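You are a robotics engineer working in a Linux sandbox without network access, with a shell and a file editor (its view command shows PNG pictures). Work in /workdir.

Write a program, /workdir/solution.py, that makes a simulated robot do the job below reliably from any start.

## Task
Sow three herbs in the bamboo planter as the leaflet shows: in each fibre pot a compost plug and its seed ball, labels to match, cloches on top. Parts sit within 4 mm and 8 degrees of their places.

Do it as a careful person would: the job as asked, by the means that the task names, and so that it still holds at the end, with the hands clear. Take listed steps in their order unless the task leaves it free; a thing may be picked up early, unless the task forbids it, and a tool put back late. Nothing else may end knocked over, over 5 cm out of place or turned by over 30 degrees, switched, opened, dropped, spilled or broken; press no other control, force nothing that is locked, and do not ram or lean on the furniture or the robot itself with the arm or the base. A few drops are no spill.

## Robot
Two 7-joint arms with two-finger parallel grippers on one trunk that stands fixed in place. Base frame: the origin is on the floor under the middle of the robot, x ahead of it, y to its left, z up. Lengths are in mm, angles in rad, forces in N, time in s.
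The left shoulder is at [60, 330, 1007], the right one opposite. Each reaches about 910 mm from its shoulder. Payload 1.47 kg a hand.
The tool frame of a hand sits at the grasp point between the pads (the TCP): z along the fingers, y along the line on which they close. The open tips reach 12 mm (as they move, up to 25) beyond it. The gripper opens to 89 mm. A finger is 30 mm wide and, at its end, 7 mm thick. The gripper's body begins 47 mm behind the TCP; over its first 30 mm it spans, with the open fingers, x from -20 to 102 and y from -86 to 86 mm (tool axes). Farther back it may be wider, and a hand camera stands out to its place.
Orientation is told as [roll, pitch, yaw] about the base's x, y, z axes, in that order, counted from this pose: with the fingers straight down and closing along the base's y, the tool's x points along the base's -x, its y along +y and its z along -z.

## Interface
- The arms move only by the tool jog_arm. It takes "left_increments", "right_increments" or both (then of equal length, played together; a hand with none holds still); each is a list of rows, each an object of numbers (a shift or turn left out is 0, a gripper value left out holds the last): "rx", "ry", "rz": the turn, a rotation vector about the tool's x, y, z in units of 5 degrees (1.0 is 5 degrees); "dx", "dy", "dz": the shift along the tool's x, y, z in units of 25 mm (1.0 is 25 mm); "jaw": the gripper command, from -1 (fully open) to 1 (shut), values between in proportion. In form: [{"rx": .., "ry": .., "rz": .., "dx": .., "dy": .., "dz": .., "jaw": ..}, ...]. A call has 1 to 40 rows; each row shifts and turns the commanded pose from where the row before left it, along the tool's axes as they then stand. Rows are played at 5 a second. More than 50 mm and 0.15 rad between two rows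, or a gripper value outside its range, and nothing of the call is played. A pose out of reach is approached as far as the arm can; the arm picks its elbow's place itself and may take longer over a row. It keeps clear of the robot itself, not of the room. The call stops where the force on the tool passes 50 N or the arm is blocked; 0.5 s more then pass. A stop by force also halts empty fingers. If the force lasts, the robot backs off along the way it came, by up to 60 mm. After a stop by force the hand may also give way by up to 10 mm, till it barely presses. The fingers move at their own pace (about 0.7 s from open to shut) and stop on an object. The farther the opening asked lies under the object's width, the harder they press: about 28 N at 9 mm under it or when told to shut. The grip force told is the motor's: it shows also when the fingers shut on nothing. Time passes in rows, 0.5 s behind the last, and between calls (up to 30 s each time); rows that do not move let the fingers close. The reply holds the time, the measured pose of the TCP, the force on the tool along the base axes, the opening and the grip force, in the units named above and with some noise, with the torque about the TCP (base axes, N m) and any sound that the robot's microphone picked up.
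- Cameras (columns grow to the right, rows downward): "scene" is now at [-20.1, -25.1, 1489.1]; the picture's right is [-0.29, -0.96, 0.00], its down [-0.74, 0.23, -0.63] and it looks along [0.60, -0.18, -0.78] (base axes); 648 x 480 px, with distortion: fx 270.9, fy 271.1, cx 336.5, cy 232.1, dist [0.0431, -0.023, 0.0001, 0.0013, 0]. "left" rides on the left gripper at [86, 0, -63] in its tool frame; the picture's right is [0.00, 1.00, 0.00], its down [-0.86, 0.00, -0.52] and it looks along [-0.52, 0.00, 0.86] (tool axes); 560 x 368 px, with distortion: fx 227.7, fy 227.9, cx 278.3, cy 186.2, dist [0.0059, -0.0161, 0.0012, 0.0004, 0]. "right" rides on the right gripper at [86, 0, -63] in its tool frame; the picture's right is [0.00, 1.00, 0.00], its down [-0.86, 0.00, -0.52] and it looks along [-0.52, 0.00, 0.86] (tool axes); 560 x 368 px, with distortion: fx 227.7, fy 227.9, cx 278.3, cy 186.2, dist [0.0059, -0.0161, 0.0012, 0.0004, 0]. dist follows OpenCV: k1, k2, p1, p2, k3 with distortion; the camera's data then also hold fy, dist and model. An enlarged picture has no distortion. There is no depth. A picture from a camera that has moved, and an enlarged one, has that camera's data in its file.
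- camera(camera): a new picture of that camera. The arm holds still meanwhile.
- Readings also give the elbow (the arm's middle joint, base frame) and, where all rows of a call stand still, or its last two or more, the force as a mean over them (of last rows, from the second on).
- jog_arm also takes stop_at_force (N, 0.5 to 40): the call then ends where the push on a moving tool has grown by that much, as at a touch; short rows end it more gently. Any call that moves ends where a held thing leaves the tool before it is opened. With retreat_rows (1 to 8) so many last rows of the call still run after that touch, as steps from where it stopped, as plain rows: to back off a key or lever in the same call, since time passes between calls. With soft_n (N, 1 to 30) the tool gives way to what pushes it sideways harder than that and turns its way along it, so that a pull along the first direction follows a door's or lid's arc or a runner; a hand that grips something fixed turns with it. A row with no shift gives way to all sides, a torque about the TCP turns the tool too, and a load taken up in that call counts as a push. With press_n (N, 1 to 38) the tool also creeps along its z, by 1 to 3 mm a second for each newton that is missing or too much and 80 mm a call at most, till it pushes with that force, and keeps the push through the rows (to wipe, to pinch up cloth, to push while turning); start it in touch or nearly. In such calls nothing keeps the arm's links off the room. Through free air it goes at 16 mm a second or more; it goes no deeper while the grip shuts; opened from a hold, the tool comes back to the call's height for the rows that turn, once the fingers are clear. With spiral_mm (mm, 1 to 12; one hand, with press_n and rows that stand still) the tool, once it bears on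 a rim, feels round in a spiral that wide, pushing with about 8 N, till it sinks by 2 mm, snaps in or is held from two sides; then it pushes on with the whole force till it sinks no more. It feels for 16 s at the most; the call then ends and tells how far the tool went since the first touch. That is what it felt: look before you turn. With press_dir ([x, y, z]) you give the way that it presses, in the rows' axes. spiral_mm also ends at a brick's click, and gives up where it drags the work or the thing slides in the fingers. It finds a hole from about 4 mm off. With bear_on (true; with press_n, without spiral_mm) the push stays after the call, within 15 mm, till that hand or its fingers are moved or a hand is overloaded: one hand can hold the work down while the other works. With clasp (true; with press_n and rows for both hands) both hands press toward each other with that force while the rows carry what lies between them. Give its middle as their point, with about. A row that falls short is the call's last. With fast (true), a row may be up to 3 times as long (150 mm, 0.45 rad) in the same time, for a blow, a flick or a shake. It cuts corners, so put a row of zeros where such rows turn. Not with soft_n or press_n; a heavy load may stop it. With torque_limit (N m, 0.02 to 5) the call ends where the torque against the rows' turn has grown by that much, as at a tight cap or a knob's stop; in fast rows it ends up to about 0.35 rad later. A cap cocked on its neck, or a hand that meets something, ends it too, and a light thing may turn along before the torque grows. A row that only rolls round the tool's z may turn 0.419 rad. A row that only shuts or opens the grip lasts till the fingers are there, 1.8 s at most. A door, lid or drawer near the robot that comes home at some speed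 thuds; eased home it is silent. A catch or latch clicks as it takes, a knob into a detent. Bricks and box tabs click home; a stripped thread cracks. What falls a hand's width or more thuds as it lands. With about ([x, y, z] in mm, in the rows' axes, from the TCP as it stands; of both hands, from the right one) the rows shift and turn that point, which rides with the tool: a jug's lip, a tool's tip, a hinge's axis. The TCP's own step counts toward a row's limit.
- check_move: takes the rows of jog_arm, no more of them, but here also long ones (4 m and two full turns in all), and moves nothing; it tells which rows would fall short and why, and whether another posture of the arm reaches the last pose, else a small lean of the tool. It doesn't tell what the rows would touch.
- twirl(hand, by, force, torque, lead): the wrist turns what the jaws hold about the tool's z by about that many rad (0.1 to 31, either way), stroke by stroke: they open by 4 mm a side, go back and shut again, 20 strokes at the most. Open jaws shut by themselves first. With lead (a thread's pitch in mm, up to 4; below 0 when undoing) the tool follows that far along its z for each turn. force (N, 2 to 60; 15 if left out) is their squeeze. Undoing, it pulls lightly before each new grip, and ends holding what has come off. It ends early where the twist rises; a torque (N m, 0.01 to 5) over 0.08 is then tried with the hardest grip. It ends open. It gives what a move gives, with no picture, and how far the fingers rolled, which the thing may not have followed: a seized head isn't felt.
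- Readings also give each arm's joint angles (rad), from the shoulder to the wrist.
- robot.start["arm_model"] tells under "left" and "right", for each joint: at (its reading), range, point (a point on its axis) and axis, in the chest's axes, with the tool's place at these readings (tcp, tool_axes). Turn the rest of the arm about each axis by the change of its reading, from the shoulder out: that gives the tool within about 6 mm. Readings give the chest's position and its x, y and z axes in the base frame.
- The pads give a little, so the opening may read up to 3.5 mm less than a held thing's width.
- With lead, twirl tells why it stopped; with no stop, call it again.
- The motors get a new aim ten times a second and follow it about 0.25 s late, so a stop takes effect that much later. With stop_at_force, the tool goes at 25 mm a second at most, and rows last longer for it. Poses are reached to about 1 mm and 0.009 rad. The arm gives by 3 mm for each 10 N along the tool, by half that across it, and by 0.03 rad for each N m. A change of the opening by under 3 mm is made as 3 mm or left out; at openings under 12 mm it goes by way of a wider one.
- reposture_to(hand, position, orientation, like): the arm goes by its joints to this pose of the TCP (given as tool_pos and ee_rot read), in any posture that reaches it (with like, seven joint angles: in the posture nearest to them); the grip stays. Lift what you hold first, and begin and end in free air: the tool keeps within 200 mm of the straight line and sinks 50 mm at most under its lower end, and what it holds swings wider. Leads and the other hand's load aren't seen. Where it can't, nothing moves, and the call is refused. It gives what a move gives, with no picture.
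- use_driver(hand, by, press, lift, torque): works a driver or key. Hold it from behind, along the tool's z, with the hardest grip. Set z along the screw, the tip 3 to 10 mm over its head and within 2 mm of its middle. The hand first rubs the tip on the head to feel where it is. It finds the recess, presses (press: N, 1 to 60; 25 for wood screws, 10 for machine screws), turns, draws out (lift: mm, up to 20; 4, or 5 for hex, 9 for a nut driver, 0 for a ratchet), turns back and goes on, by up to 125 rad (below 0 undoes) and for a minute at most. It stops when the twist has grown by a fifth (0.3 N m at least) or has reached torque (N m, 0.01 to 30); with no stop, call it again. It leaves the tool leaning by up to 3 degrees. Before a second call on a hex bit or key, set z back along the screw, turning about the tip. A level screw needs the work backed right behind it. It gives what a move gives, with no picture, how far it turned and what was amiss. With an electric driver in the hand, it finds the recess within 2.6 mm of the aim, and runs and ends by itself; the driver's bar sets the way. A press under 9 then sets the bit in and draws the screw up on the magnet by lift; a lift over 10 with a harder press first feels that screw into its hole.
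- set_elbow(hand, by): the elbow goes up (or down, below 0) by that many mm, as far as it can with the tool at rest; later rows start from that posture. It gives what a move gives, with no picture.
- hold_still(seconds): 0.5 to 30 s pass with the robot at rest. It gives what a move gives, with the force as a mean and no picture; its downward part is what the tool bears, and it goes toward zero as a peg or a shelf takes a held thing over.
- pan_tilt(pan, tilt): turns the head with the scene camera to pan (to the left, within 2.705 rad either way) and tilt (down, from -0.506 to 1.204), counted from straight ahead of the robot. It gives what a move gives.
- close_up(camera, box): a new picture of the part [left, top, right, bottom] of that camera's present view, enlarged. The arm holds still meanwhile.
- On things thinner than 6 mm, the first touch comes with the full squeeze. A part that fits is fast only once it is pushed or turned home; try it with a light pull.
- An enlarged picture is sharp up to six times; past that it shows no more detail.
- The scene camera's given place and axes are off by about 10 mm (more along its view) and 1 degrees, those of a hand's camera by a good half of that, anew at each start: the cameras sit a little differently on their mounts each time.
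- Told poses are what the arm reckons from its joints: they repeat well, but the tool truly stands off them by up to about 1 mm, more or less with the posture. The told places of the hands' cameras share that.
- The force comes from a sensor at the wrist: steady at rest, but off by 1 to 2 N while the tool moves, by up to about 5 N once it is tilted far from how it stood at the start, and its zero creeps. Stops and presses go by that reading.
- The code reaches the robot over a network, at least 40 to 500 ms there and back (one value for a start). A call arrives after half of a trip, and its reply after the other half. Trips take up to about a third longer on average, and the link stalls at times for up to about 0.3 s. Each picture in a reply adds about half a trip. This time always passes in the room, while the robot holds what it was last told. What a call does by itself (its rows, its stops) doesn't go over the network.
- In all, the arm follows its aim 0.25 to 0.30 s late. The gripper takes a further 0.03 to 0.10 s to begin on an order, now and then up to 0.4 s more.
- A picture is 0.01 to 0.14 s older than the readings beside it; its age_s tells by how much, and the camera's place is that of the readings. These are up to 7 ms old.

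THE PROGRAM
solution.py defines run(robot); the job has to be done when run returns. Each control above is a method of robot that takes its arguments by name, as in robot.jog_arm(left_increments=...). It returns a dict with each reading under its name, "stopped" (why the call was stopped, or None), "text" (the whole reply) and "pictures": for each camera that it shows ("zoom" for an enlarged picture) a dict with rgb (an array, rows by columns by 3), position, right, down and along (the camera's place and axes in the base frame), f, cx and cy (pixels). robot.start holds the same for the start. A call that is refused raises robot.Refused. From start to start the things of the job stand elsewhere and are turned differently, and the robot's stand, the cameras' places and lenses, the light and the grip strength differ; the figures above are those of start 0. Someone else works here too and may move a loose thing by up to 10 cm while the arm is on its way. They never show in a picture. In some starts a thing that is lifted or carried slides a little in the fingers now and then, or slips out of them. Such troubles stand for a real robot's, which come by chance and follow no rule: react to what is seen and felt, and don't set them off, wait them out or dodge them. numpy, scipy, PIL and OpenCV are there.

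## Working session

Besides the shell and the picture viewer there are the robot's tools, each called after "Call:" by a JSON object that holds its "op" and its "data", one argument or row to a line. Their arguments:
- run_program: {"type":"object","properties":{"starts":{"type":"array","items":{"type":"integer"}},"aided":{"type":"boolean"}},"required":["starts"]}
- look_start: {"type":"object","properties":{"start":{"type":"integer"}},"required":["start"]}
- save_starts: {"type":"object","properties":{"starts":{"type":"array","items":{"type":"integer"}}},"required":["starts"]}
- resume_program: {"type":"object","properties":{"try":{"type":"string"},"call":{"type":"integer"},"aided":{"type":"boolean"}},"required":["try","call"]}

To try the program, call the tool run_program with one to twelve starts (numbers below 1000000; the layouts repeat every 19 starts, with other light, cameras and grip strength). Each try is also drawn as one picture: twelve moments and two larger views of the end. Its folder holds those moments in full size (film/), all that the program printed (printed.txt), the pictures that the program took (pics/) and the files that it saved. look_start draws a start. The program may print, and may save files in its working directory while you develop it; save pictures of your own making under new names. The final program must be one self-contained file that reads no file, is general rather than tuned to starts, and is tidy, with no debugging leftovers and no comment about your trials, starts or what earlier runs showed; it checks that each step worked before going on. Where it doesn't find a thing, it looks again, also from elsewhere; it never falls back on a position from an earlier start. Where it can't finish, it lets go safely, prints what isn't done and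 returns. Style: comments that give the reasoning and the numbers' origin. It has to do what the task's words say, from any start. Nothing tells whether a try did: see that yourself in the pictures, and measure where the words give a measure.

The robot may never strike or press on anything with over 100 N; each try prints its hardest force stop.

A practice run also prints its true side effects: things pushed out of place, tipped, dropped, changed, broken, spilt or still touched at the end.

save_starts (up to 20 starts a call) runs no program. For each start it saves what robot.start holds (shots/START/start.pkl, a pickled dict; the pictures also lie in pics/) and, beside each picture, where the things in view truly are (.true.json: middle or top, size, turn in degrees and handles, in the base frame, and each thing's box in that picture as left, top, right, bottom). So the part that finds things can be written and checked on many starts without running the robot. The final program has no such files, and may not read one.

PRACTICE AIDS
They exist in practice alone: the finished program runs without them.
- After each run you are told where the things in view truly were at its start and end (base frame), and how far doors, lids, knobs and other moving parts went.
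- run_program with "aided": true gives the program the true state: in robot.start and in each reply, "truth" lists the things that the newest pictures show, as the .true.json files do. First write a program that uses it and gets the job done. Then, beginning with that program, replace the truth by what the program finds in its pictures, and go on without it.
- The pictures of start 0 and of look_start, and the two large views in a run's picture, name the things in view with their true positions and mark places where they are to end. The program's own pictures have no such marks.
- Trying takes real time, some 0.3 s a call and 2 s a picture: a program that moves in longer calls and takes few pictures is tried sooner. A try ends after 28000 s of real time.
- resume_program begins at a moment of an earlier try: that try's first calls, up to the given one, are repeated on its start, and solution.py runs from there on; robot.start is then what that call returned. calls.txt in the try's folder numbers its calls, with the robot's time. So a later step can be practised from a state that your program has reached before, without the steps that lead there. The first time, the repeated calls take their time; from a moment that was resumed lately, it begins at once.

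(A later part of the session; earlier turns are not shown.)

```bash
cd /workdir; ls; ls runs | tail -8; wc -l src/*.py; cat build.sh; cat runs/059_start6/log.txt | head -300
```

```text
aided1.py
aided2.py
base.py
build.sh
cal.pkl
debug.py
dl.py
ds.py
dv.py
ed.py
exp.sh
lay.py
lib.py
m0.png
m1.png
m2.png
meas.py
mkstate.py
mont.py
pics
rs.sh
runs
sab.sh
seat.pkl
shots
show.py
sm.py
solution.py
src
src_v1
src_v2
src_v3
src_v4
src_v5
st72.py
start0
t_cal.py
t_cross.py
t_find.py
t_geo.py
t_head.py
t_head2.py
t_hold.py
t_lab.py
t_leaf.py
t_plan.py
t_rel.py
t_seat.py
t_seat2.py
t_shape.py
t_slot.py
t_stray.py
t_surv.py
t_top.py
t_top2.py
t_x.py
x_cl_body.py
x_drag.py
x_drop.py
x_move.py
x_park.py
x_reach.py
x_sab.py
x_tmp.py
x_top.py
x_up.py
056_start6
057_start3
057_start8
058_start3
059_start12
059_start14
059_start2
059_start6
  215 src/a_head.py
  368 src/b_view.py
  289 src/c_parts.py
  148 src/d_arm.py
  747 src/e_job.py
 1767 total
cat src/[a-z]_*.py > solution.py
[ "$1" = dev ] && cat debug.py >> solution.py
python -c "import ast;ast.parse(open('solution.py').read())"; wc -l solution.py
[5 12s]   move [ 603.2 -300.6  990. ] 57 0 top 1101 {'pace': 40.0} err [0.2 0.3 0.1] [ 0.3  0.2 -0.2] q [-0.6  0.3  0.7  1.7 -0.2  1.2  2.3] F [-0.1, -0.1, 0.2] 88.7 0.1 
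[6 15s]   move [ 603.2 -300.6  950. ] 57 0 top 950 {'pace': 10.0, 'touch': 8.0} err [-0.2  0.4 -0.6] [ 0.1 -0.3 -0.1] q [-0.6  0.3  0.7  1.8 -0.2  1.1  2.4] F [-0.2, -0.2, 0.0] 88.7 0.1 
[9 21s]   move [ 532.6 -207.3  964. ] 147 20 top 964 {'pace': 40.0} err [0.7 0.1 0.2] [ 0.   0.2 -0.1] q [-0.6 -0.1  0.9  2.2 -0.3  0.8  1.1] F [0.1, 0.3, 0.1] 88.7 0.1 
[12 27s]   move [ 614.1 -283.8 1000. ] 237 25 top 1000 {'pace': 40.0} err [-0.3  0.3 -1.1] [ 0.1  0.1 -0. ] q [-0.4  0.1  0.4  1.9  0.4  0.9 -1.2] F [-0.8, 0.3, 0.0] 88.7 0.1 
[15 32s]   move [ 630.9 -294.7  999.5] 307 0 top 999 {'pace': 40.0} err [ 0.   0.8 -0.3] [-0.2  0.2 -0.2] q [-0.4  0.4  0.5  1.5 -0.2  1.3 -2. ] F [-0.1, -0.1, 0.2] 88.7 0.0 
[16 34s]   move [ 630.9 -294.7  974. ] 307 0 top 974 {'pace': 10.0, 'touch': 8.0} err [0.  0.1 0.1] [-0.2  0.2 -0.2] q [-0.4  0.4  0.5  1.6 -0.2  1.2 -2. ] F [-0.2, -0.1, -0.1] 88.7 0.0 
[18 34s] misfit [0.3  0.73 0.27 0.17]
[18 34s] SURVEY 15 [ 642.08 -232.23  773.89] -32.7 mount [-6.76  4.52  3.74] [-0.15  0.23 -0.22] ['red', 'yellow', 'blue'] [708.14 -58.14 739.89] [('fibre pot', [408.0, -160.0, 740.0]), ('fibre pot', [471.0, -93.0, 740.0]), ('fibre pot', [527.0, -20.0, 740.0]), ('compost plug', [312.0, -75.0, 740.0]), ('compost plug', [376.0, -40.0, 740.0]), ('compost plug', [444.0, 27.0, 740.0]), ('red seed ball', [523.0, -293.0, 752.0]), ('yellow seed ball', [451.0, -224.0, 752.0]), ('blue seed ball', [486.0, -258.0, 752.0]), ('red label', [614.0, -382.0, 748.0]), ('yellow label', [644.0, -425.0, 748.0]), ('blue label', [578.0, -355.0, 748.0]), ('cloche', [900.0, -316.0, 740.0]), ('cloche', [895.0, -488.0, 740.0]), ('cloche', [761.0, -517.0, 740.0])]
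[18 34s] PLAN fibre pot 2 [471. -93. 740.] Pot tilt 0 take 180 0 put 150 0 [ 710. -289.  805.] True
[19 48s]   jaws 78.0 78.0 0.0
[20 55s]   move [470.8 -92.8 878.4] 180 0.0 top 974 {'pace': 40.0} err [-0.2  0.5 -0.1] [-0.1 -0.1  0.2] q [-0.   0.1  0.5  2.2 -0.1  0.9  0.6] F [-0.2, -0.1, 0.1] 78.0 0.1 
[21 58s]   move [470.8 -92.8 838.4] 180 0.0 top 838 {'pace': 10.0, 'touch': 8.0} err [-0.   0.4 -0.4] [-0.1 -0.2  0.2] q [ 0.   0.2  0.5  2.2 -0.2  0.8  0.6] F [0.2, -0.4, -0.1] 78.0 0.1 
[22 58s]   fit 11 fibre pot m 0.87 seen 1.00 d [-2.44 -0.69 -0.04] tilt 0.0 | est-true [-0.61 -0.06  0.35] tilt 0
[23 59s]   move [468.4 -92.1 838.3] 180 0.0 top 838 {'pace': 10.0, 'touch': 8.0} err [-0.1  0.3 -0.2] [-0.1 -0.2 -0.3] q [ 0.   0.2  0.5  2.2 -0.2  0.8  0.7] F [-0.2, 0.1, 0.2] 78.0 0.0 
[24 59s]   fit 12 fibre pot m 0.87 seen 1.00 d [ 0.09  0.2  -0.06] tilt 0.0 | est-true [-0.43  0.07  0.29] tilt 0
[25 62s]   move [468.6 -91.9 797.3] 180 0.0 top 797 {'pace': 6.0, 'touch': 4.0} err [-0.8  1.2 -1.1] [ 0.1  0.3 -0.4] q [ 0.   0.3  0.5  2.2 -0.3  0.7  0.7] F [0.0, -0.1, 0.2] 78.0 0.1 
[26 64s]   jaws 62.0 62.1 0.0
[27 65s]   jaws 48.5 50.8 8.6
[28 67s]   move [468.5 -90.3 832.8] 180 -0.1 top 833 {'pace': 12.0} err [-0.6  0.  -1.1] [-0.   0.3 -0.1] q [-0.   0.2  0.6  2.2 -0.2  0.7  0.7] F [-0.4, -0.1, -0.2] 51.3 7.0 
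[29 70s] SABOTAGE fibre pot 7
[32 74s] PRINT Station 3: the fibre pot slipped out of the fingers.
[34 76s]   jaws 70.0 69.6 0.2
[35 78s]   move [ 609.4 -205.7  889.9] 163 -0.4 top 890 {'pace': 15.0} err [-0.5  0.5 -0.1] [ 0.1 -0.   0. ] q [-0.1  0.4  0.4  1.8 -0.2  1.   0.6] F [-0.1, -0.2, 0.1] 69.6 0.1 
[36 83s]   move [ 604.3 -291.2  949.9] 57 0 top 950 {'pace': 40.0} err [-0.1 -0.6  0.1] [-0.3 -0.2 -0.4] q [-0.   0.3  0.1  1.8 -0.   1.1  2.2] F [-0.6, 0.0, 0.0] 69.6 0.1 
[37 83s]   planter True [ 642.08 -232.46  773.89] -32.53
[38 90s]   move [ 594.2 -173.1  950.4] 193 20.0 top 950 {'pace': 40.0} err [-0.7  0.3 -0.5] [-0.1  0.1 -0.2] q [-0.1  0.1  0.4  2.1 -0.1  0.6  0.2] F [-0.4, 0.3, 0.2] 69.6 0.1 
[39 92s]   move [ 594.2 -173.1  942. ] 193 20.0 top 942 {'pace': 10.0, 'touch': 8.0} err [-0.4  0.1 -0.3] [-0.1  0.1 -0.2] q [-0.1  0.1  0.4  2.1 -0.1  0.6  0.2] F [-0.5, 0.6, 0.3] 69.6 0.0 
[40 93s]   jaws 89.0 88.4 0.1
[42 96s]   move [ 609.7 -241.3  942. ] 193 20.0 top 942 {'pace': 40.0} err [-0.4  0.5 -0.4] [0.2 0.  0.1] q [-0.2  0.1  0.4  2.1 -0.   0.6 -0.1] F [-0.2, 0.3, 0.4] 88.4 0.0 
[42 96s]   jaws 89.0 88.4 0.0
[43 96s]   SEAT 15 fibre pot 0 False
[43 96s]   SEAT 15 fibre pot 1 False
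[43 96s]   SEAT 15 fibre pot 2 False
[43 96s] STRAY False
[44 111s]   move [ 638.  -185.1  942. ] 113 20.0 top 942 {'pace': 40.0} err [ 0.4  0.6 -0.4] [-0.3 -0.  -0. ] q [ 0.2  0.4  0.2  1.6 -0.5  1.2  1.8] F [0.1, 0.0, 0.7] 88.4 0.1 
[44 111s]   jaws 89.0 88.4 0.1
[46 113s]   move [ 573.5 -212.3  942. ] 113 20.0 top 942 {'pace': 40.0} err [ 0.2  0.4 -0.2] [ 0.  -0.1  0. ] q [ 0.1  0.2  0.2  1.9 -0.5  1.1  1.8] F [0.0, -0.1, 0.7] 88.4 0.0 
[46 113s]   jaws 89.0 88.4 0.0
[47 113s]   SEAT 17 fibre pot 0 False
[47 113s]   SEAT 17 fibre pot 1 False
[47 113s]   SEAT 17 fibre pot 2 False
[47 113s] STRAY False
[48 130s]   move [ 574.7 -214.1  942.1] 273 20.0 top 942 {'pace': 40.0} err [ 0.5  0.2 -0.2] [ 0.3  0.2 -0.4] q [-0.1  0.2  0.2  1.9  0.4  1.1 -1.7] F [-0.4, 0.1, -0.1] 88.4 0.1 
[48 130s]   jaws 89.0 88.4 0.1
[50 133s]   move [ 644.6 -210.7  942.3] 273 20.0 top 942 {'pace': 40.0} err [-0.1  0.5 -0.1] [-0.1 -0.2 -0.1] q [-0.1  0.4  0.2  1.6  0.3  1.1 -1.6] F [-0.6, 0.3, -0.1] 88.4 0.0 
[50 133s]   jaws 89.0 88.4 0.0
[51 133s]   SEAT 19 fibre pot 0 False
[51 133s]   SEAT 19 fibre pot 1 False
[51 133s]   SEAT 19 fibre pot 2 False
[51 133s] STRAY False
[52 151s]   move [ 599.7 -249.2  942.5] 185 20.0 top 943 {'pace': 40.0} err [-0.9 -0.4 -0.3] [ 0.1 -0.1 -0.1] q [ 0.1  0.1  0.   2.2 -0.   0.6  0.1] F [-0.1, 0.5, 0.4] 88.4 0.1 
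[52 151s]   jaws 89.0 88.4 0.1
[54 154s]   move [ 605.6 -318.9  942.6] 185 20.0 top 943 {'pace': 40.0} err [-0.   0.6 -0.2] [ 0.1 -0.1 -0.1] q [ 0.   0.1 -0.   2.2  0.   0.6 -0.1] F [-0.1, 0.7, 0.6] 88.4 0.1 
[54 154s]   jaws 89.0 88.4 0.1
[55 154s]   SEAT 21 fibre pot 0 False
[55 154s]   SEAT 21 fibre pot 1 False
[55 154s]   SEAT 21 fibre pot 2 False
[55 154s] STRAY False
[56 168s]   move [ 641.4 -267.2  942.7] 105 20.0 top 943 {'pace': 40.0} err [-0.3  0.5 -0.9] [-0.   0.1  0.1] q [ 0.3  0.4 -0.1  1.6 -0.3  1.1  1.7] F [0.4, 0.1, 0.7] 88.4 0.0 
[56 168s]   jaws 89.0 88.4 0.0
[58 170s]   move [ 573.7 -285.1  942. ] 105 20.0 top 942 {'pace': 40.0} err [ 0.4  0.6 -0.2] [-0.   0.1  0.1] q [ 0.3  0.2 -0.1  1.9 -0.4  1.   1.7] F [0.3, 0.2, 0.4] 88.4 0.1 
[58 170s]   jaws 89.0 88.4 0.1
[59 170s]   SEAT 23 fibre pot 0 False
[59 170s]   SEAT 23 fibre pot 1 False
[59 170s]   SEAT 23 fibre pot 2 False
[59 170s] STRAY False
[60 187s]   move [ 574.7 -287.2  942.1] 265 20.0 top 942 {'pace': 40.0} err [0.8 0.5 0.2] [-0.2  0.1 -0.1] q [ 0.1  0.2 -0.2  1.9  0.4  1.1 -1.8] F [-0.1, 0.8, -0.1] 88.4 0.0 
[60 187s]   jaws 89.0 88.4 0.0
[62 190s]   move [ 644.4 -293.4  942.5] 265 20.0 top 942 {'pace': 40.0} err [-0.6  0.2 -0.2] [-0.1  0.1 -0.1] q [ 0.1  0.4 -0.2  1.6  0.4  1.2 -1.7] F [-0.6, 0.7, 0.0] 88.4 0.1 
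[62 190s]   jaws 89.0 88.4 0.1
[63 190s]   SEAT 25 fibre pot 0 False
[63 190s]   SEAT 25 fibre pot 1 False
[63 190s]   SEAT 25 fibre pot 2 False
[63 190s] STRAY False
[64 203s]   move [ 358.2 -111.8  942.4] 211 20.0 top 942 {'pace': 40.0} err [ 0.1  1.2 -0. ] [0.2 0.  0. ] q [ 0.3 -0.6  0.4  2.7  0.3  0.6 -0.1] F [0.0, 1.1, 0.2] 88.4 0.0 
[64 203s]   jaws 89.0 88.4 0.0
[66 206s]   move [ 394.1 -172.   942.5] 211 20.0 top 942 {'pace': 40.0} err [-0.2  0.8 -0.1] [-0.3  0.   0. ] q [ 0.2 -0.6  0.2  2.7  0.3  0.6 -0.3] F [-0.1, 1.2, 0.2] 88.4 0.0 
[66 206s]   jaws 89.0 88.4 0.0
[67 206s]   SEAT 27 fibre pot 0 False
[67 206s]   SEAT 27 fibre pot 1 False
[67 206s]   SEAT 27 fibre pot 2 False
[67 206s] STRAY False
[68 218s]   move [ 403.6 -109.8  942.9] 131 20.0 top 943 {'pace': 40.0} err [-0.2  0.7  0.2] [ 0.2  0.1 -0.1] q [-0.5 -0.4  1.1  2.3  0.   1.   1.5] F [0.3, 0.3, 0.4] 88.4 0.0 
[68 218s]   jaws 89.0 88.4 0.0
[70 220s]   move [ 350.6 -155.5  943.4] 131 20.0 top 943 {'pace': 40.0} err [-0.1  0.7 -0.2] [ 0.2  0.1 -0.1] q [-0.2 -0.7  0.9  2.6  0.2  1.   1.3] F [0.5, 0.4, 0.2] 88.4 0.0 
[70 220s]   jaws 89.0 88.4 0.0
[71 220s]   SEAT 29 fibre pot 0 False
[71 220s]   SEAT 29 fibre pot 1 False
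[71 220s]   SEAT 29 fibre pot 2 False
[71 220s] STRAY False
[72 239s]   move [ 352.4 -156.9  943.7] 291 20.0 top 944 {'pace': 40.0} err [ 0.2  0.5 -0.4] [-0.1 -0.2 -0.4] q [ 0.8 -0.5 -0.4  2.6  0.2  1.  -1.6] F [-0.5, 0.7, -0.1] 88.4 0.0 
[72 239s]   jaws 89.0 88.4 0.0
[74 241s]   move [ 417.8 -132.   943.6] 291 20.0 top 944 {'pace': 40.0} err [-0.4  0.2 -0.2] [-0.2 -0.2  0.2] q [ 0.9 -0.2 -0.5  2.3  0.3  1.  -1.7] F [-0.3, 0.7, -0.1] 88.4 0.1 
[74 241s]   jaws 89.0 88.4 0.1
[75 241s]   SEAT 31 fibre pot 0 False
[75 241s]   SEAT 31 fibre pot 1 False
[75 241s]   SEAT 31 fibre pot 2 False
[75 241s] STRAY False
[76 255s]   move [ 834.6 -393.   943.7] 173 20.0 top 944 {'pace': 40.0} err [-0.1  0.1 -2.1] [ 0.   0.2 -0.2] q [ 0.2  1.1 -0.7  0.7  0.7  1.2 -0.2] F [-0.1, 0.7, 0.3] 88.4 0.0 
[76 255s]   jaws 89.0 88.4 0.0
[78 258s]   move [ 825.8 -462.5  942.1] 173 20.0 top 942 {'pace': 40.0} err [-0.7  0.2 -1.3] [0.  0.2 0. ] q [ 0.1  1.1 -0.7  0.7  0.7  1.1 -0.3] F [0.0, 0.5, 0.4] 88.4 0.1 
[78 258s]   jaws 89.0 88.4 0.1
[79 258s]   SEAT 33 fibre pot 0 False
[79 258s]   SEAT 33 fibre pot 1 False
[79 258s]   SEAT 33 fibre pot 2 False
[79 258s] STRAY False
[79 258s] PLAN fibre pot 2 [527. -20. 740.] Pot tilt 0 take 150 0 put 150 0 [ 710. -289.  805.] True
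[80 270s]   jaws 78.0 77.7 0.0
[81 275s]   move [527.1 -19.7 878.4] 150 0.0 top 941 {'pace': 40.0} err [-0.8 -0.3 -0.2] [0.1 0.1 0.2] q [ 1.4  0.6 -1.   1.8  0.6  1.1  0.7] F [-0.1, 0.6, 0.3] 77.7 0.1 
[82 277s]   move [527.1 -19.7 838.4] 150 0.0 top 838 {'pace': 10.0, 'touch': 8.0} err [-0.1 -0.7 -0.4] [0.1 0.1 0.2] q [ 1.4  0.7 -1.   1.8  0.7  1.   0.7] F [-0.1, 0.2, 0.1] 77.7 0.0 
[83 277s]   fit 34 fibre pot m 0.87 seen 1.00 d [-2.05 -0.3  -0.1 ] tilt 0.0 | est-true [-0.77  0.11  0.3 ] tilt 0
[84 279s]   move [525.2 -18.9 838.3] 150 0.0 top 838 {'pace': 10.0, 'touch': 8.0} err [-0.1  0.9 -0.3] [-0.3  0.2 -0.3] q [ 1.4  0.7 -1.   1.8  0.7  1.   0.7] F [-0.2, 0.2, 0.1] 77.7 0.1 
[85 279s]   fit 35 fibre pot m 0.87 seen 1.00 d [-0.14  0.11 -0.11] tilt 0.0 | est-true [-0.83  0.27  0.19] tilt 0
[86 282s]   move [525.2 -18.7 797.2] 150 0.0 top 797 {'pace': 6.0, 'touch': 4.0} err [-0.1  0.1 -0.4] [-0.3  0.2 -0.3] q [ 1.4  0.8 -0.9  1.8  0.7  0.9  0.7] F [0.0, 0.4, 0.2] 77.7 0.0 
[87 283s]   jaws 62.0 61.5 1.3
[88 285s]   jaws 48.5 51.6 15.0
[89 287s]   move [525.8 -18.  832.7] 150 0.0 top 833 {'pace': 12.0} err [-0.1  0.1 -1.1] [-0.1  0.1  0.1] q [ 1.4  0.7 -1.   1.8  0.7  1.   0.7] F [-0.1, 0.0, 0.2] 51.6 7.6 
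[90 291s]   move [ 711.  -288.3  849.9] 150 0.0 top 850 {'pace': 30.0} err [-1.2  0.1 -1.5] [ 0.2 -0.2  0.1] q [ 0.6  0.9 -0.9  1.3  0.7  1.2  0.2] F [-0.1, 0.2, -0.3] 51.6 7.9 
[91 292s]   move [ 711.  -288.3  839.9] 150 0.0 top 840 {'pace': 10.0, 'touch': 8.0} err [-0.3 -0.  -0.7] [ 0.2 -0.2  0.1] q [ 0.6  0.9 -0.9  1.3  0.7  1.2  0.2] F [-0.1, 0.5, 0.2] 51.6 7.9 
[92 292s]   fit 36 fibre pot m 0.88 seen 0.63 d [ 0.25  1.01 -0.24] tilt 0.5 | est-true [ 0.21  0.93 -0.3 ] tilt 0
[92 292s]   fit 36 fibre pot m 0.88 seen 0.63 d [ 0.22  1.01 -0.26] tilt 0.5 | est-true [ 0.19  0.93 -0.32] tilt 0
[92 292s]   planter True [ 641.89 -232.3   773.89] -32.58
[93 294s]   move [ 710.3 -289.   839.9] 150 0.0 top 840 {'pace': 10.0, 'touch': 8.0} err [-0.9  0.8 -0.3] [-0.4 -0.1 -0.4] q [ 0.6  0.9 -0.9  1.3  0.7  1.2  0.2] F [0.0, 0.3, 0.1] 51.6 7.5 
[94 296s]   move [ 710.3 -289.   839.9] 150 0.0 top 840 {'pace': 10.0, 'touch': 8.0} err [0.2 0.2 0.6] [0.3 0.3 0.1] q [ 0.6  0.9 -0.8  1.3  0.7  1.2  0.2] F [0.0, 0.5, 0.2] 51.6 7.4 
[95 298s]   move [ 710.3 -289.   806.9] 150 0.0 top 807 {'pace': 4.0, 'touch': 3.0} err [ 0.2  0.6 -0. ] [ 0.1 -0.1  0.1] q [ 0.6  1.  -0.8  1.3  0.7  1.2  0.2] F [0.3, 0.4, 0.0] 51.6 7.2 
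[96 300s]   jaws 70.0 69.6 0.1
[97 302s]   move [ 710.5 -288.5  851.9] 150 -0.0 top 852 {'pace': 15.0} err [-0.3 -0.4 -0.1] [ 0.1 -0.1 -0. ] q [ 0.6  0.9 -0.9  1.3  0.7  1.2  0.2] F [0.0, 0.2, 0.1] 69.6 0.1 
[98 302s]   planter True [ 641.86 -231.92  773.89] -32.69
[98 302s]   SEAT 37 fibre pot 2 True [ 0.73 -0.09] 0.2
[98 302s] INSPECT fibre pot 2 0.74 [ 0.73 -0.09] 0.2
[99 306s]   move [ 701.1 -255.7  942. ] 184 20.0 top 942 {'pace': 40.0} err [-0.1  1.4 -0. ] [-0.2  0.1 -0.1] q [ 0.9  0.6 -0.9  1.7  0.6  0.8 -0.3] F [0.3, 0.5, 0.1] 69.6 0.1 
[100 307s]   jaws 89.0 88.7 0.0
[102 310s]   move [ 705.4 -325.6  942.3] 184 20.0 top 942 {'pace': 40.0} err [ 0.   0.8 -0.6] [-0.2  0.1 -0.1] q [ 0.8  0.6 -0.9  1.7  0.7  0.8 -0.5] F [0.0, 0.5, 0.2] 88.7 0.1 
[102 310s]   jaws 89.0 88.7 0.1
[103 310s]   SEAT 39 fibre pot 0 False
[103 310s]   SEAT 39 fibre pot 1 False
[103 310s] STRAY False
[104 321s]   move [ 742.4 -274.7  942. ] 104 20.0 top 942 {'pace': 40.0} err [-0.4  1.  -0.7] [-0.   0.4  0. ] q [ 0.7  1.1 -1.1  0.9  0.6  1.4  1.2] F [0.4, -0.2, 0.5] 88.7 0.0 
[104 321s]   jaws 89.0 88.7 0.0
[106 324s]   move [ 674.3 -291.1  942. ] 104 20.0 top 942 {'pace': 40.0} err [ 0.1  1.  -0.4] [-0.2 -0.   0.1] q [ 1.   0.9 -1.3  1.5  0.6  1.2  1.1] F [0.5, 0.1, 0.0] 88.7 0.0 
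[106 324s]   jaws 89.0 88.7 0.0
[108 326s]   move [ 582.  -296.4 1069.9] 104 20.2 top 1070 {} err [-0.   0.4 -0.7] [ 0.1  0.  -0.1] q [ 1.4  0.7 -1.6  1.6  0.4  1.4  1.1] F [0.2, -0.1, 0.0] 88.7 0.1 
[109 329s]   SEAT 41 fibre pot 0 False
[109 329s]   SEAT 41 fibre pot 1 False
[109 329s] STRAY False
[110 346s]   move [ 675.2 -293.1  982. ] 264 20.0 top 1100 {'pace': 40.0} err [ 1.2 -1.5 -1.5] [-0.   0.4 -0.2] q [-0.5  0.6  0.6  1.4  0.   1.2 -1.4] F [-0.6, 0.6, 0.1] 88.7 0.0 
[111 349s]   move [ 675.2 -293.1  942. ] 264 20.0 top 942 {'pace': 10.0, 'touch': 8.0} err [ 0.8 -1.1 -0.3] [-0.2 -0.  -0.2] q [-0.5  0.6  0.6  1.5  0.   1.1 -1.5] F [-0.6, 0.6, -0.1] 88.7 0.1 
[111 349s]   jaws 89.0 88.7 0.1
[113 352s]   move [ 744.8 -301.   942. ] 264 20.0 top 942 {'pace': 40.0} err [ 0.   0.2 -0.6] [-0.2 -0.  -0.2] q [-0.3  0.9  0.5  1.  -0.1  1.3 -1.4] F [-0.5, 0.3, 0.0] 88.7 0.0 
[113 352s]   jaws 89.0 88.7 0.0
[114 352s]   SEAT 43 fibre pot 0 False
[114 352s]   SEAT 43 fibre pot 1 False
[114 352s] STRAY False
[115 363s]   move [ 599.3 -248.6  942. ] 185 20.0 top 942 {'pace': 40.0} err [-0.6  0.3  0.2] [0.2 0.1 0.1] q [-0.2  0.1  0.4  2.2 -0.1  0.6  0.1] F [-0.2, 0.4, 0.1] 88.7 0.0 
[115 363s]   jaws 89.0 88.7 0.0
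[117 365s]   move [ 605.3 -318.3  942.5] 185 20.0 top 943 {'pace': 40.0} err [-0.1  0.8 -0.2] [ 0.1  0.  -0. ] q [-0.3  0.1  0.3  2.2  0.   0.6 -0.1] F [-0.3, 0.5, 0.3] 88.7 0.1 
[117 365s]   jaws 89.0 88.7 0.1
[118 365s]   SEAT 45 fibre pot 0 False
[118 365s]   SEAT 45 fibre pot 1 False
[118 365s] STRAY False
[119 377s]   move [ 641.  -266.5  942.5] 105 20.0 top 942 {'pace': 40.0} err [-0.3  0.6 -0.2] [-0.3 -0.1  0.1] q [ 0.   0.4  0.2  1.6 -0.5  1.2  1.8] F [0.1, 0.3, 0.1] 88.7 0.1 
[119 377s]   jaws 89.0 88.7 0.1
[121 379s]   move [ 573.4 -284.5  942.9] 105 20.0 top 943 {'pace': 40.0} err [ 0.2  0.1 -0.8] [0.2 0.3 0.1] q [-0.   0.2  0.2  1.9 -0.4  1.1  1.8] F [0.3, 0.0, 0.6] 88.7 0.0 
[121 379s]   jaws 89.0 88.7 0.0
[122 379s]   SEAT 47 fibre pot 0 False
[122 379s]   SEAT 47 fibre pot 1 False
[122 379s] STRAY False
[123 394s]   move [ 574.4 -286.6  942.4] 265 20.0 top 942 {'pace': 40.0} err [-0.1  0.5  0.5] [ 0.1  0.1 -0.2] q [-0.2  0.2  0.1  1.9  0.4  1.  -1.7] F [-0.6, 0.5, -0.3] 88.7 0.1 
[123 394s]   jaws 89.0 88.7 0.1
[125 397s]   move [ 644.1 -292.7  943.2] 265 20.0 top 943 {'pace': 40.0} err [ 0.2 -0.2  0. ] [ 0.1  0.1 -0.2] q [-0.2  0.4  0.1  1.6  0.3  1.1 -1.7] F [-0.5, 0.7, -0.2] 88.7 0.1 
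[125 397s]   jaws 89.0 88.7 0.1
[126 397s]   SEAT 49 fibre pot 0 False
[126 397s]   SEAT 49 fibre pot 1 False
[126 397s] STRAY False
[127 408s]   move [ 358.2 -110.6  943.1] 211 20.0 top 943 {'pace': 40.0} err [ 0.5  0.8 -0.4] [0.2 0.  0.2] q [ 0.1 -0.6  0.6  2.7  0.5  0.7 -0.3] F [-0.1, 0.4, 0.0] 88.7 0.1 
[127 408s]   jaws 89.0 88.7 0.1
[129 410s]   move [ 394.2 -170.7  942.8] 211 20.0 top 943 {'pace': 40.0} err [-0.6  0.7 -0.3] [-0.3  0.  -0.3] q [-0.  -0.6  0.5  2.7  0.5  0.7 -0.4] F [-0.2, 0.2, 0.2] 88.7 0.1 
[129 410s]   jaws 89.0 88.7 0.1
[130 410s]   SEAT 51 fibre pot 0 False
[130 410s]   SEAT 51 fibre pot 1 False
[130 410s] STRAY False
[131 423s]   move [ 403.6 -108.4  942.7] 131 20.0 top 943 {'pace': 40.0} err [-0.3  0.7 -0.4] [0. 0. 0.] q [-0.7 -0.7  1.3  2.3  0.4  1.   1.2] F [-0.1, 0.2, 0.6] 88.7 0.1 
[131 423s]   jaws 89.0 88.7 0.1
[133 426s]   move [ 350.7 -154.3  942.8] 131 20.0 top 943 {'pace': 40.0} err [-0.3  0.7 -0.3] [0. 0. 0.] q [-0.4 -0.9  1.   2.5  0.4  1.1  1.1] F [-0.1, 0.2, 0.5] 88.7 0.0 
[133 426s]   jaws 89.0 88.7 0.0
[134 426s]   SEAT 53 fibre pot 0 False
[134 426s]   SEAT 53 fibre pot 1 False
[134 426s] STRAY False
[135 439s]   move [ 352.5 -155.7  942.8] 291 20.0 top 943 {'pace': 40.0} err [ 0.4 -0.1 -0.1] [ 0.1 -0.1 -0.1] q [ 0.5 -0.4 -0.1  2.5  0.4  1.  -1.8] F [-0.5, 0.4, -0.3] 88.7 0.1 
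[135 439s]   jaws 89.0 88.7 0.1
[137 442s]   move [ 417.9 -130.7  943.2] 291 20.0 top 943 {'pace': 40.0} err [-0.5  0.8 -0.6] [-0.2  0.1 -0.1] q [ 0.5 -0.2 -0.1  2.3  0.4  1.  -1.8] F [-0.8, 0.2, 0.0] 88.7 0.0 
[137 442s]   jaws 89.0 88.7 0.0
[138 442s]   SEAT 55 fibre pot 0 False
[138 442s]   SEAT 55 fibre pot 1 False
[138 442s] STRAY False
[139 454s]   move [ 833.8 -393.   942.8] 173 20.0 top 943 {'pace': 40.0} err [-0.8 -0.2 -1.1] [-0.1  0.  -0. ] q [ 0.1  1.  -0.5  0.8  0.4  1.1 -0.1] F [-0.4, 0.3, 0.3] 88.7 0.0 
[139 454s]   jaws 89.0 88.7 0.0
[141 456s]   move [ 825.1 -462.5  942.3] 173 20.0 top 942 {'pace': 40.0} err [-0.4  0.4 -0.5] [-0.1  0.  -0. ] q [ 0.   1.  -0.4  0.8  0.4  1.1 -0.2] F [-0.4, 0.3, 0.6] 88.7 0.1 
[141 456s]   jaws 89.0 88.7 0.1
[142 456s]   SEAT 57 fibre pot 0 False
[142 456s]   SEAT 57 fibre pot 1 False
[142 456s] STRAY False
[142 456s] PLAN fibre pot 1 [ 408. -160.  740.] Pot tilt 0 take 150 0 put 150 0 [ 636. -241.  805.] True
[143 464s]   jaws 78.0 77.7 0.0
[144 468s]   move [ 407.8 -159.5  878.3] 150 0.0 top 942 {'pace': 40.0} err [1.1 1.8 1.6] [ 0.2  0.1 -0.2] q [ 1.  -0.2 -0.5  2.5 -0.1  0.8  1.1] F [-0.6, 0.3, 0.3] 77.7 0.1 
[145 471s]   move [ 407.8 -159.5  838.3] 150 0.0 top 838 {'pace': 10.0, 'touch': 8.0} err [0.2 1.1 0.4] [ 0.2  0.1 -0.2] q [ 1.  -0.1 -0.5  2.5 -0.   0.7  1. ] F [0.0, 0.3, 0.2] 77.7 0.1 
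[146 471s]   fit 58 fibre pot m 0.89 seen 1.00 d [-0.94  0.59 -0.09] tilt 0.0 | est-true [-0.65  0.46  0.28] tilt 0
[147 474s]   move [ 407.3 -158.5  797.2] 150 0.0 top 797 {'pace': 6.0, 'touch': 4.0} err [-0.2  0.1 -0.2] [ 0.2  0.1 -0.1] q [ 1.   0.1 -0.5  2.5  0.1  0.5  0.9] F [-0.5, 0.1, -0.3] 77.7 0.0 
[148 476s]   jaws 62.0 61.5 0.1
[149 477s]   jaws 48.5 51.3 8.2
[150 479s]   move [ 407.8 -157.9  832.8] 150 -0.0 top 833 {'pace': 12.0} err [-0.4 -0.1 -0.6] [-0.1  0.1  0. ] q [ 1.  -0.  -0.5  2.5 -0.   0.7  1. ] F [-0.6, 0.1, -0.1] 51.3 8.2 
[151 483s]   move [ 636.4 -240.6  849.9] 150 0.0 top 850 {'pace': 30.0} err [-0.5  0.5 -0.5] [-0.   0.2  0. ] q [ 0.6  0.6 -0.6  1.7  0.4  1.   0.4] F [-0.8, -0.1, 0.6] 49.9 6.4 
[152 484s]    reply ["stopped in row 2 (right hand): the force on the tool changed by as much as was asked; the commanded pose now lies on the row's line, as far along as the tool go"] [636.5, -241.3, 845.9] [-1.0, -0.3, 1.5] 49.9
[152 484s]   move [ 636.4 -240.6  839.9] 150 0.0 top 840 {'pace': 10.0, 'touch': 8.0} err [ 0.1 -0.7  6. ] [ 0.   0.  -0.1] q [ 0.6  0.6 -0.6  1.7  0.4  1.   0.4] F [-1.0, -0.3, 1.5] 49.9 6.9 STOPPED
[152 484s] PRINT Station 2: the hand was stopped on its way.
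[153 488s]   move [ 407.8 -157.9  845.9] 150 -0.0 top 846 {'pace': 30.0} err [-0.3  0.6 -0.4] [-0.   0.2  0.2] q [ 1.  -0.1 -0.5  2.5 -0.1  0.7  1. ] F [-0.5, -0.1, -0.1] 49.9 6.4 
[154 490s]   move [ 407.8 -157.9  832.8] 150 -0.0 top 833 {'pace': 10.0, 'touch': 8.0} err [-0.2 -0.2 -0.3] [ 0.1  0.1 -0.3] q [ 1.  -0.  -0.5  2.5 -0.   0.7  1. ] F [-0.5, -0.2, 0.0] 49.9 6.3 
[155 493s]   move [ 407.8 -157.9  798.8] 150 -0.0 top 799 {'pace': 4.0, 'touch': 3.0} err [-0.2  0.   0.3] [-0.1 -0.2  0.2] q [ 1.   0.1 -0.5  2.5  0.   0.5  1. ] F [-0.5, -0.1, -0.1] 49.9 6.2 
[156 494s]   jaws 70.0 70.5 0.0
[157 497s]   move [ 407.7 -157.9  889.9] 150 0.3 top 890 {'pace': 15.0} err [0.4 0.5 0. ] [-0.1 -0.1  0. ] q [ 1.  -0.2 -0.6  2.5 -0.1  0.9  1.1] F [-0.9, -0.3, 0.0] 70.5 0.1 
[158 502s]   move [ 604.1 -290.8  949.9] 57 0 top 950 {'pace': 40.0} err [-0.6 -0.6 -0.8] [-0.   0.2  0.3] q [ 0.7  0.3 -0.7  1.8  0.3  1.1  2. ] F [-0.7, -0.1, 0.3] 70.5 0.1 
[159 502s]   planter True [ 641.51 -232.06  773.89] -32.65
[160 509s]   move [ 386.2 -129.6  949.8] 206 20.0 top 950 {'pace': 40.0} err [ 0.7  0.5 -0.1] [ 0.1  0.1 -0.2] q [ 1.1 -0.6 -0.6  2.7 -0.6  0.7  0.5] F [-0.6, 0.3, 0.1] 70.5 0.1 
[161 510s]   move [ 386.2 -129.6  942. ] 206 20.0 top 942 {'pace': 10.0, 'touch': 8.0} err [0.8 0.6 0.5] [-0.   0.  -0.2] q [ 1.1 -0.6 -0.6  2.7 -0.6  0.7  0.5] F [-0.6, 0.2, 0.4] 70.5 0.1 
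[162 511s]   jaws 89.0 88.4 0.0
[164 514s]   move [ 417.3 -192.3  942.8] 206 20.0 top 943 {'pace': 40.0} err [ 0.2  0.4 -0.2] [-0.   0.  -0.2] q [ 1.1 -0.6 -0.7  2.7 -0.6  0.7  0.3] F [-0.7, 0.3, 0.1] 88.4 0.0 
[164 514s]   jaws 89.0 88.4 0.0
[165 514s]   SEAT 61 fibre pot 0 False
[165 514s]   SEAT 61 fibre pot 1 False
[165 514s] STRAY True fibre pot Pot [ 360.69 -150.1   739.89] 0 None | est-true [-0.31  0.9   0.39] tilt 0
[165 514s]   SEAT 61 fibre pot 0 False
[165 514s]   SEAT 61 fibre pot 1 False
[165 514s] STRAY False
[166 531s]   move [ 431.7 -131.1  942.7] 126 20.0 top 943 {'pace': 40.0} err [-0.4  1.3  0. ] [ 0.1  0.1 -0.1] q [ 0.9 -0.1 -0.2  2.3 -0.4  1.   1.8] F [0.0, -0.5, 0.5] 88.4 0.1 
[166 531s]   jaws 89.0 88.4 0.1
[168 534s]   move [ 375.3 -172.6  942.9] 126 20.0 top 943 {'pace': 40.0} err [ 0.4  0.1 -0.5] [ 0.1  0.1 -0.1] q [ 0.9 -0.4 -0.2  2.5 -0.5  1.1  1.9] F [-0.3, -0.1, 0.6] 88.4 0.1 
[168 534s]   jaws 89.0 88.4 0.1
[169 534s]   SEAT 63 fibre pot 0 False
[169 534s]   SEAT 63 fibre pot 1 False
[169 534s] STRAY False
[170 547s]   move [ 377.  -174.1  942.6] 286 20.0 top 943 {'pace': 40.0} err [0.  0.4 0.1] [-0.  -0.   0.2] q [ 1.6 -1.1 -1.1  2.5 -0.7  1.2 -0.9] F [-0.7, 0.0, -0.3] 88.4 0.1 
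[170 547s]   jaws 89.0 88.4 0.1
[172 550s]   move [ 444.1 -154.4  943. ] 286 20.0 top 943 {'pace': 40.0} err [ 0.1 -0.  -0.5] [-0.1  0.2 -0.2] q [ 1.9 -1.  -1.3  2.2 -0.7  1.2 -1. ] F [-1.2, -0.1, 0.0] 88.4 0.1 
[172 550s]   jaws 89.0 88.4 0.1
[174 552s]   move [ 387.  -180.9 1069.9] 286 20.1 top 1070 {} err [ 0.2  1.2 -0.4] [-0.1  0.2 -0.1] q [ 1.7 -1.  -0.9  2.2 -0.5  1.5 -0.9] F [-1.0, -0.1, -0.2] 88.4 0.1 
[175 556s]   SEAT 65 fibre pot 0 False
[175 556s]   SEAT 65 fibre pot 1 False
[175 556s] STRAY False
[176 568s]   move [ 598.9 -248.7  982. ] 185 20.0 top 1100 {'pace': 40.0} err [-0.7  0.  -1.9] [-0.   0.2  0.1] q [-0.4  0.   0.6  2.1 -0.1  0.7  0.1] F [-0.5, 0.2, 0.4] 88.4 0.0 
[177 571s]   move [ 598.9 -248.7  942. ] 185 20.0 top 942 {'pace': 10.0, 'touch': 8.0} err [-0.2  0.3 -0.4] [-0.   0.2  0.1] q [-0.4  0.1  0.6  2.2 -0.1  0.6  0.2] F [-0.4, 0.6, 0.3] 88.4 0.1 
[177 571s]   jaws 89.0 88.4 0.1
[179 574s]   move [ 605.  -318.5  942. ] 185 20.0 top 942 {'pace': 40.0} err [-0.5  0.3 -0.3] [-0.   0.2  0.1] q [-0.5  0.1  0.5  2.2 -0.   0.6 -0.1] F [-0.7, 0.2, 0.4] 88.4 0.0 
[179 574s]   jaws 89.0 88.4 0.0
[180 574s]   SEAT 67 fibre pot 0 False
[180 574s]   SEAT 67 fibre pot 1 False
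[180 574s] STRAY False
[181 585s]   move [ 640.7 -266.7  942. ] 105 20.0 top 942 {'pace': 40.0} err [ 0.1  0.3 -0.5] [-0.2 -0.2  0. ] q [-0.1  0.4  0.4  1.6 -0.6  1.2  1.8] F [-0.2, 0.1, 0.4] 88.4 0.1 
[181 585s]   jaws 89.0 88.4 0.1
[183 588s]   move [ 573.1 -284.7  942. ] 105 20.0 top 942 {'pace': 40.0} err [-0.3  0.6 -0.7] [-0.2  0.2  0. ] q [-0.2  0.2  0.4  1.9 -0.5  1.1  1.8] F [-0.1, -0.2, 0.4] 88.4 0.0 
[183 588s]   jaws 89.0 88.4 0.0
[184 588s]   SEAT 69 fibre pot 0 False
[184 588s]   SEAT 69 fibre pot 1 False
[184 588s] STRAY False
[185 601s]   move [ 574.  -286.7  942. ] 265 20.0 top 942 {'pace': 40.0} err [ 0.5 -0.3  0.2] [ 0.   0.1 -0. ] q [-0.3  0.2  0.3  1.9  0.3  1.  -1.7] F [-0.8, 0.4, 0.2] 88.4 0.0 
[185 601s]   jaws 89.0 88.4 0.0
[187 604s]   move [ 643.8 -292.9  942.6] 265 20.0 top 943 {'pace': 40.0} err [-0.3  0.8 -0. ] [ 0.1  0.1 -0. ] q [-0.3  0.4  0.3  1.6  0.2  1.1 -1.6] F [-1.1, 0.3, 0.0] 88.4 0.1 
[187 604s]   jaws 89.0 88.4 0.1
[188 604s]   SEAT 71 fibre pot 0 False
[188 604s]   SEAT 71 fibre pot 1 False
[188 604s] STRAY False
[189 614s]   move [ 357.8 -111.   942.6] 211 20.0 top 943 {'pace': 40.0} err [ 0.3  0.4 -0.4] [ 0.2 -0.  -0.3] q [-0.1 -0.7  0.7  2.7  0.7  0.7 -0.4] F [-0.7, 0.4, 0.3] 88.4 0.1 
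[189 614s]   jaws 89.0 88.4 0.1
[191 617s]   move [ 393.8 -171.   942.3] 211 20.0 top 942 {'pace': 40.0} err [-0.5  1.7 -0.1] [-0.2  0.2  0. ] q [-0.2 -0.6  0.6  2.7  0.6  0.7 -0.6] F [-0.5, 0.4, 0.6] 88.4 0.2 
[192 618s]   move [ 393.8 -171.   942. ] 211 20.0 top 942 {'pace': 10.0, 'touch': 8.0} err [0.2 0.2 0.3] [-0.2  0.2  0. ] q [-0.2 -0.6  0.6  2.7  0.6  0.7 -0.6] F [-1.0, 0.5, 0.5] 88.4 0.0 
[192 618s]   jaws 89.0 88.4 0.0
[193 618s]   SEAT 73 fibre pot 0 False
[193 618s]   SEAT 73 fibre pot 1 False
[193 618s] STRAY False
[194 629s]   move [ 403.2 -108.7  942.7] 131 20.0 top 943 {'pace': 40.0} err [ 0.2  0.  -0.7] [ 0.2 -0.4  0.1] q [-0.8 -0.9  1.3  2.3  0.6  1.1  1. ] F [-0.7, 0.0, 0.4] 88.4 0.1 
[194 629s]   jaws 89.0 88.4 0.1
[196 632s]   move [ 350.3 -154.6  942.4] 131 20.0 top 942 {'pace': 40.0} err [ 0.1  0.8 -0.7] [-0.1  0.3  0. ] q [-0.5 -1.   1.1  2.5  0.6  1.2  1. ] F [-0.1, 0.3, 0.5] 88.4 0.1 
[196 632s]   jaws 89.0 88.4 0.1
[197 632s]   SEAT 75 fibre pot 0 False
[197 632s]   SEAT 75 fibre pot 1 False
[197 632s] STRAY False
[198 646s]   move [ 352.1 -156.   942. ] 291 20.0 top 942 {'pace': 40.0} err [0.4 0.6 0.4] [0.  0.2 0. ] q [ 0.3 -0.4  0.   2.5  0.4  1.1 -1.8] F [-1.0, 0.3, -0.1] 88.4 0.0 
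[198 646s]   jaws 89.0 88.4 0.0
[200 648s]   move [ 417.5 -131.   942.5] 291 20.0 top 943 {'pace': 40.0} err [-0.5  0.2 -0.6] [ 0.2 -0.2  0. ] q [ 0.3 -0.2  0.   2.3  0.4  1.  -1.8] F [-1.1, 0.0, -0.2] 88.4 0.0 
[200 648s]   jaws 89.0 88.4 0.0
[201 648s]   SEAT 77 fibre pot 0 False
[201 648s]   SEAT 77 fibre pot 1 False
[201 648s] STRAY False
[202 660s]   move [ 833.6 -393.   942. ] 173 20.0 top 942 {'pace': 40.0} err [-1.6 -1.3  0.3] [-0.1  0.2 -0.3] q [ 0.1  1.  -0.4  0.8  0.3  1.1 -0.1] F [-0.9, 0.4, 0.2] 88.4 0.1 
[203 661s]   move [ 833.6 -393.   942. ] 173 20.0 top 942 {'pace': 10.0, 'touch': 8.0} err [-0.4 -0.5  0.4] [-0.2 -0.1  0.1] q [ 0.1  1.  -0.4  0.8  0.3  1.  -0.1] F [-0.3, 0.5, 0.5] 88.4 0.0 
[203 661s]   jaws 89.0 88.4 0.0
[205 664s]   move [ 824.8 -462.5  942.7] 173 20.0 top 943 {'pace': 40.0} err [-1.2  0.3 -0. ] [ 0.3  0.1 -0.2] q [-0.   1.  -0.3  0.8  0.3  1.1 -0.2] F [-0.2, 0.2, 0.4] 88.4 0.0 
[205 664s]   jaws 89.0 88.4 0.0
[206 664s]   SEAT 79 fibre pot 0 False
[206 664s]   SEAT 79 fibre pot 1 False
[206 664s] STRAY False
```

```bash
cd /workdir; sh build.sh; awk 'length>100' solution.py | wc -l; grep -n "debug\|pickle\|open(" solution.py | head; cp -r src src_v6
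```

```text
1767 solution.py
0
```

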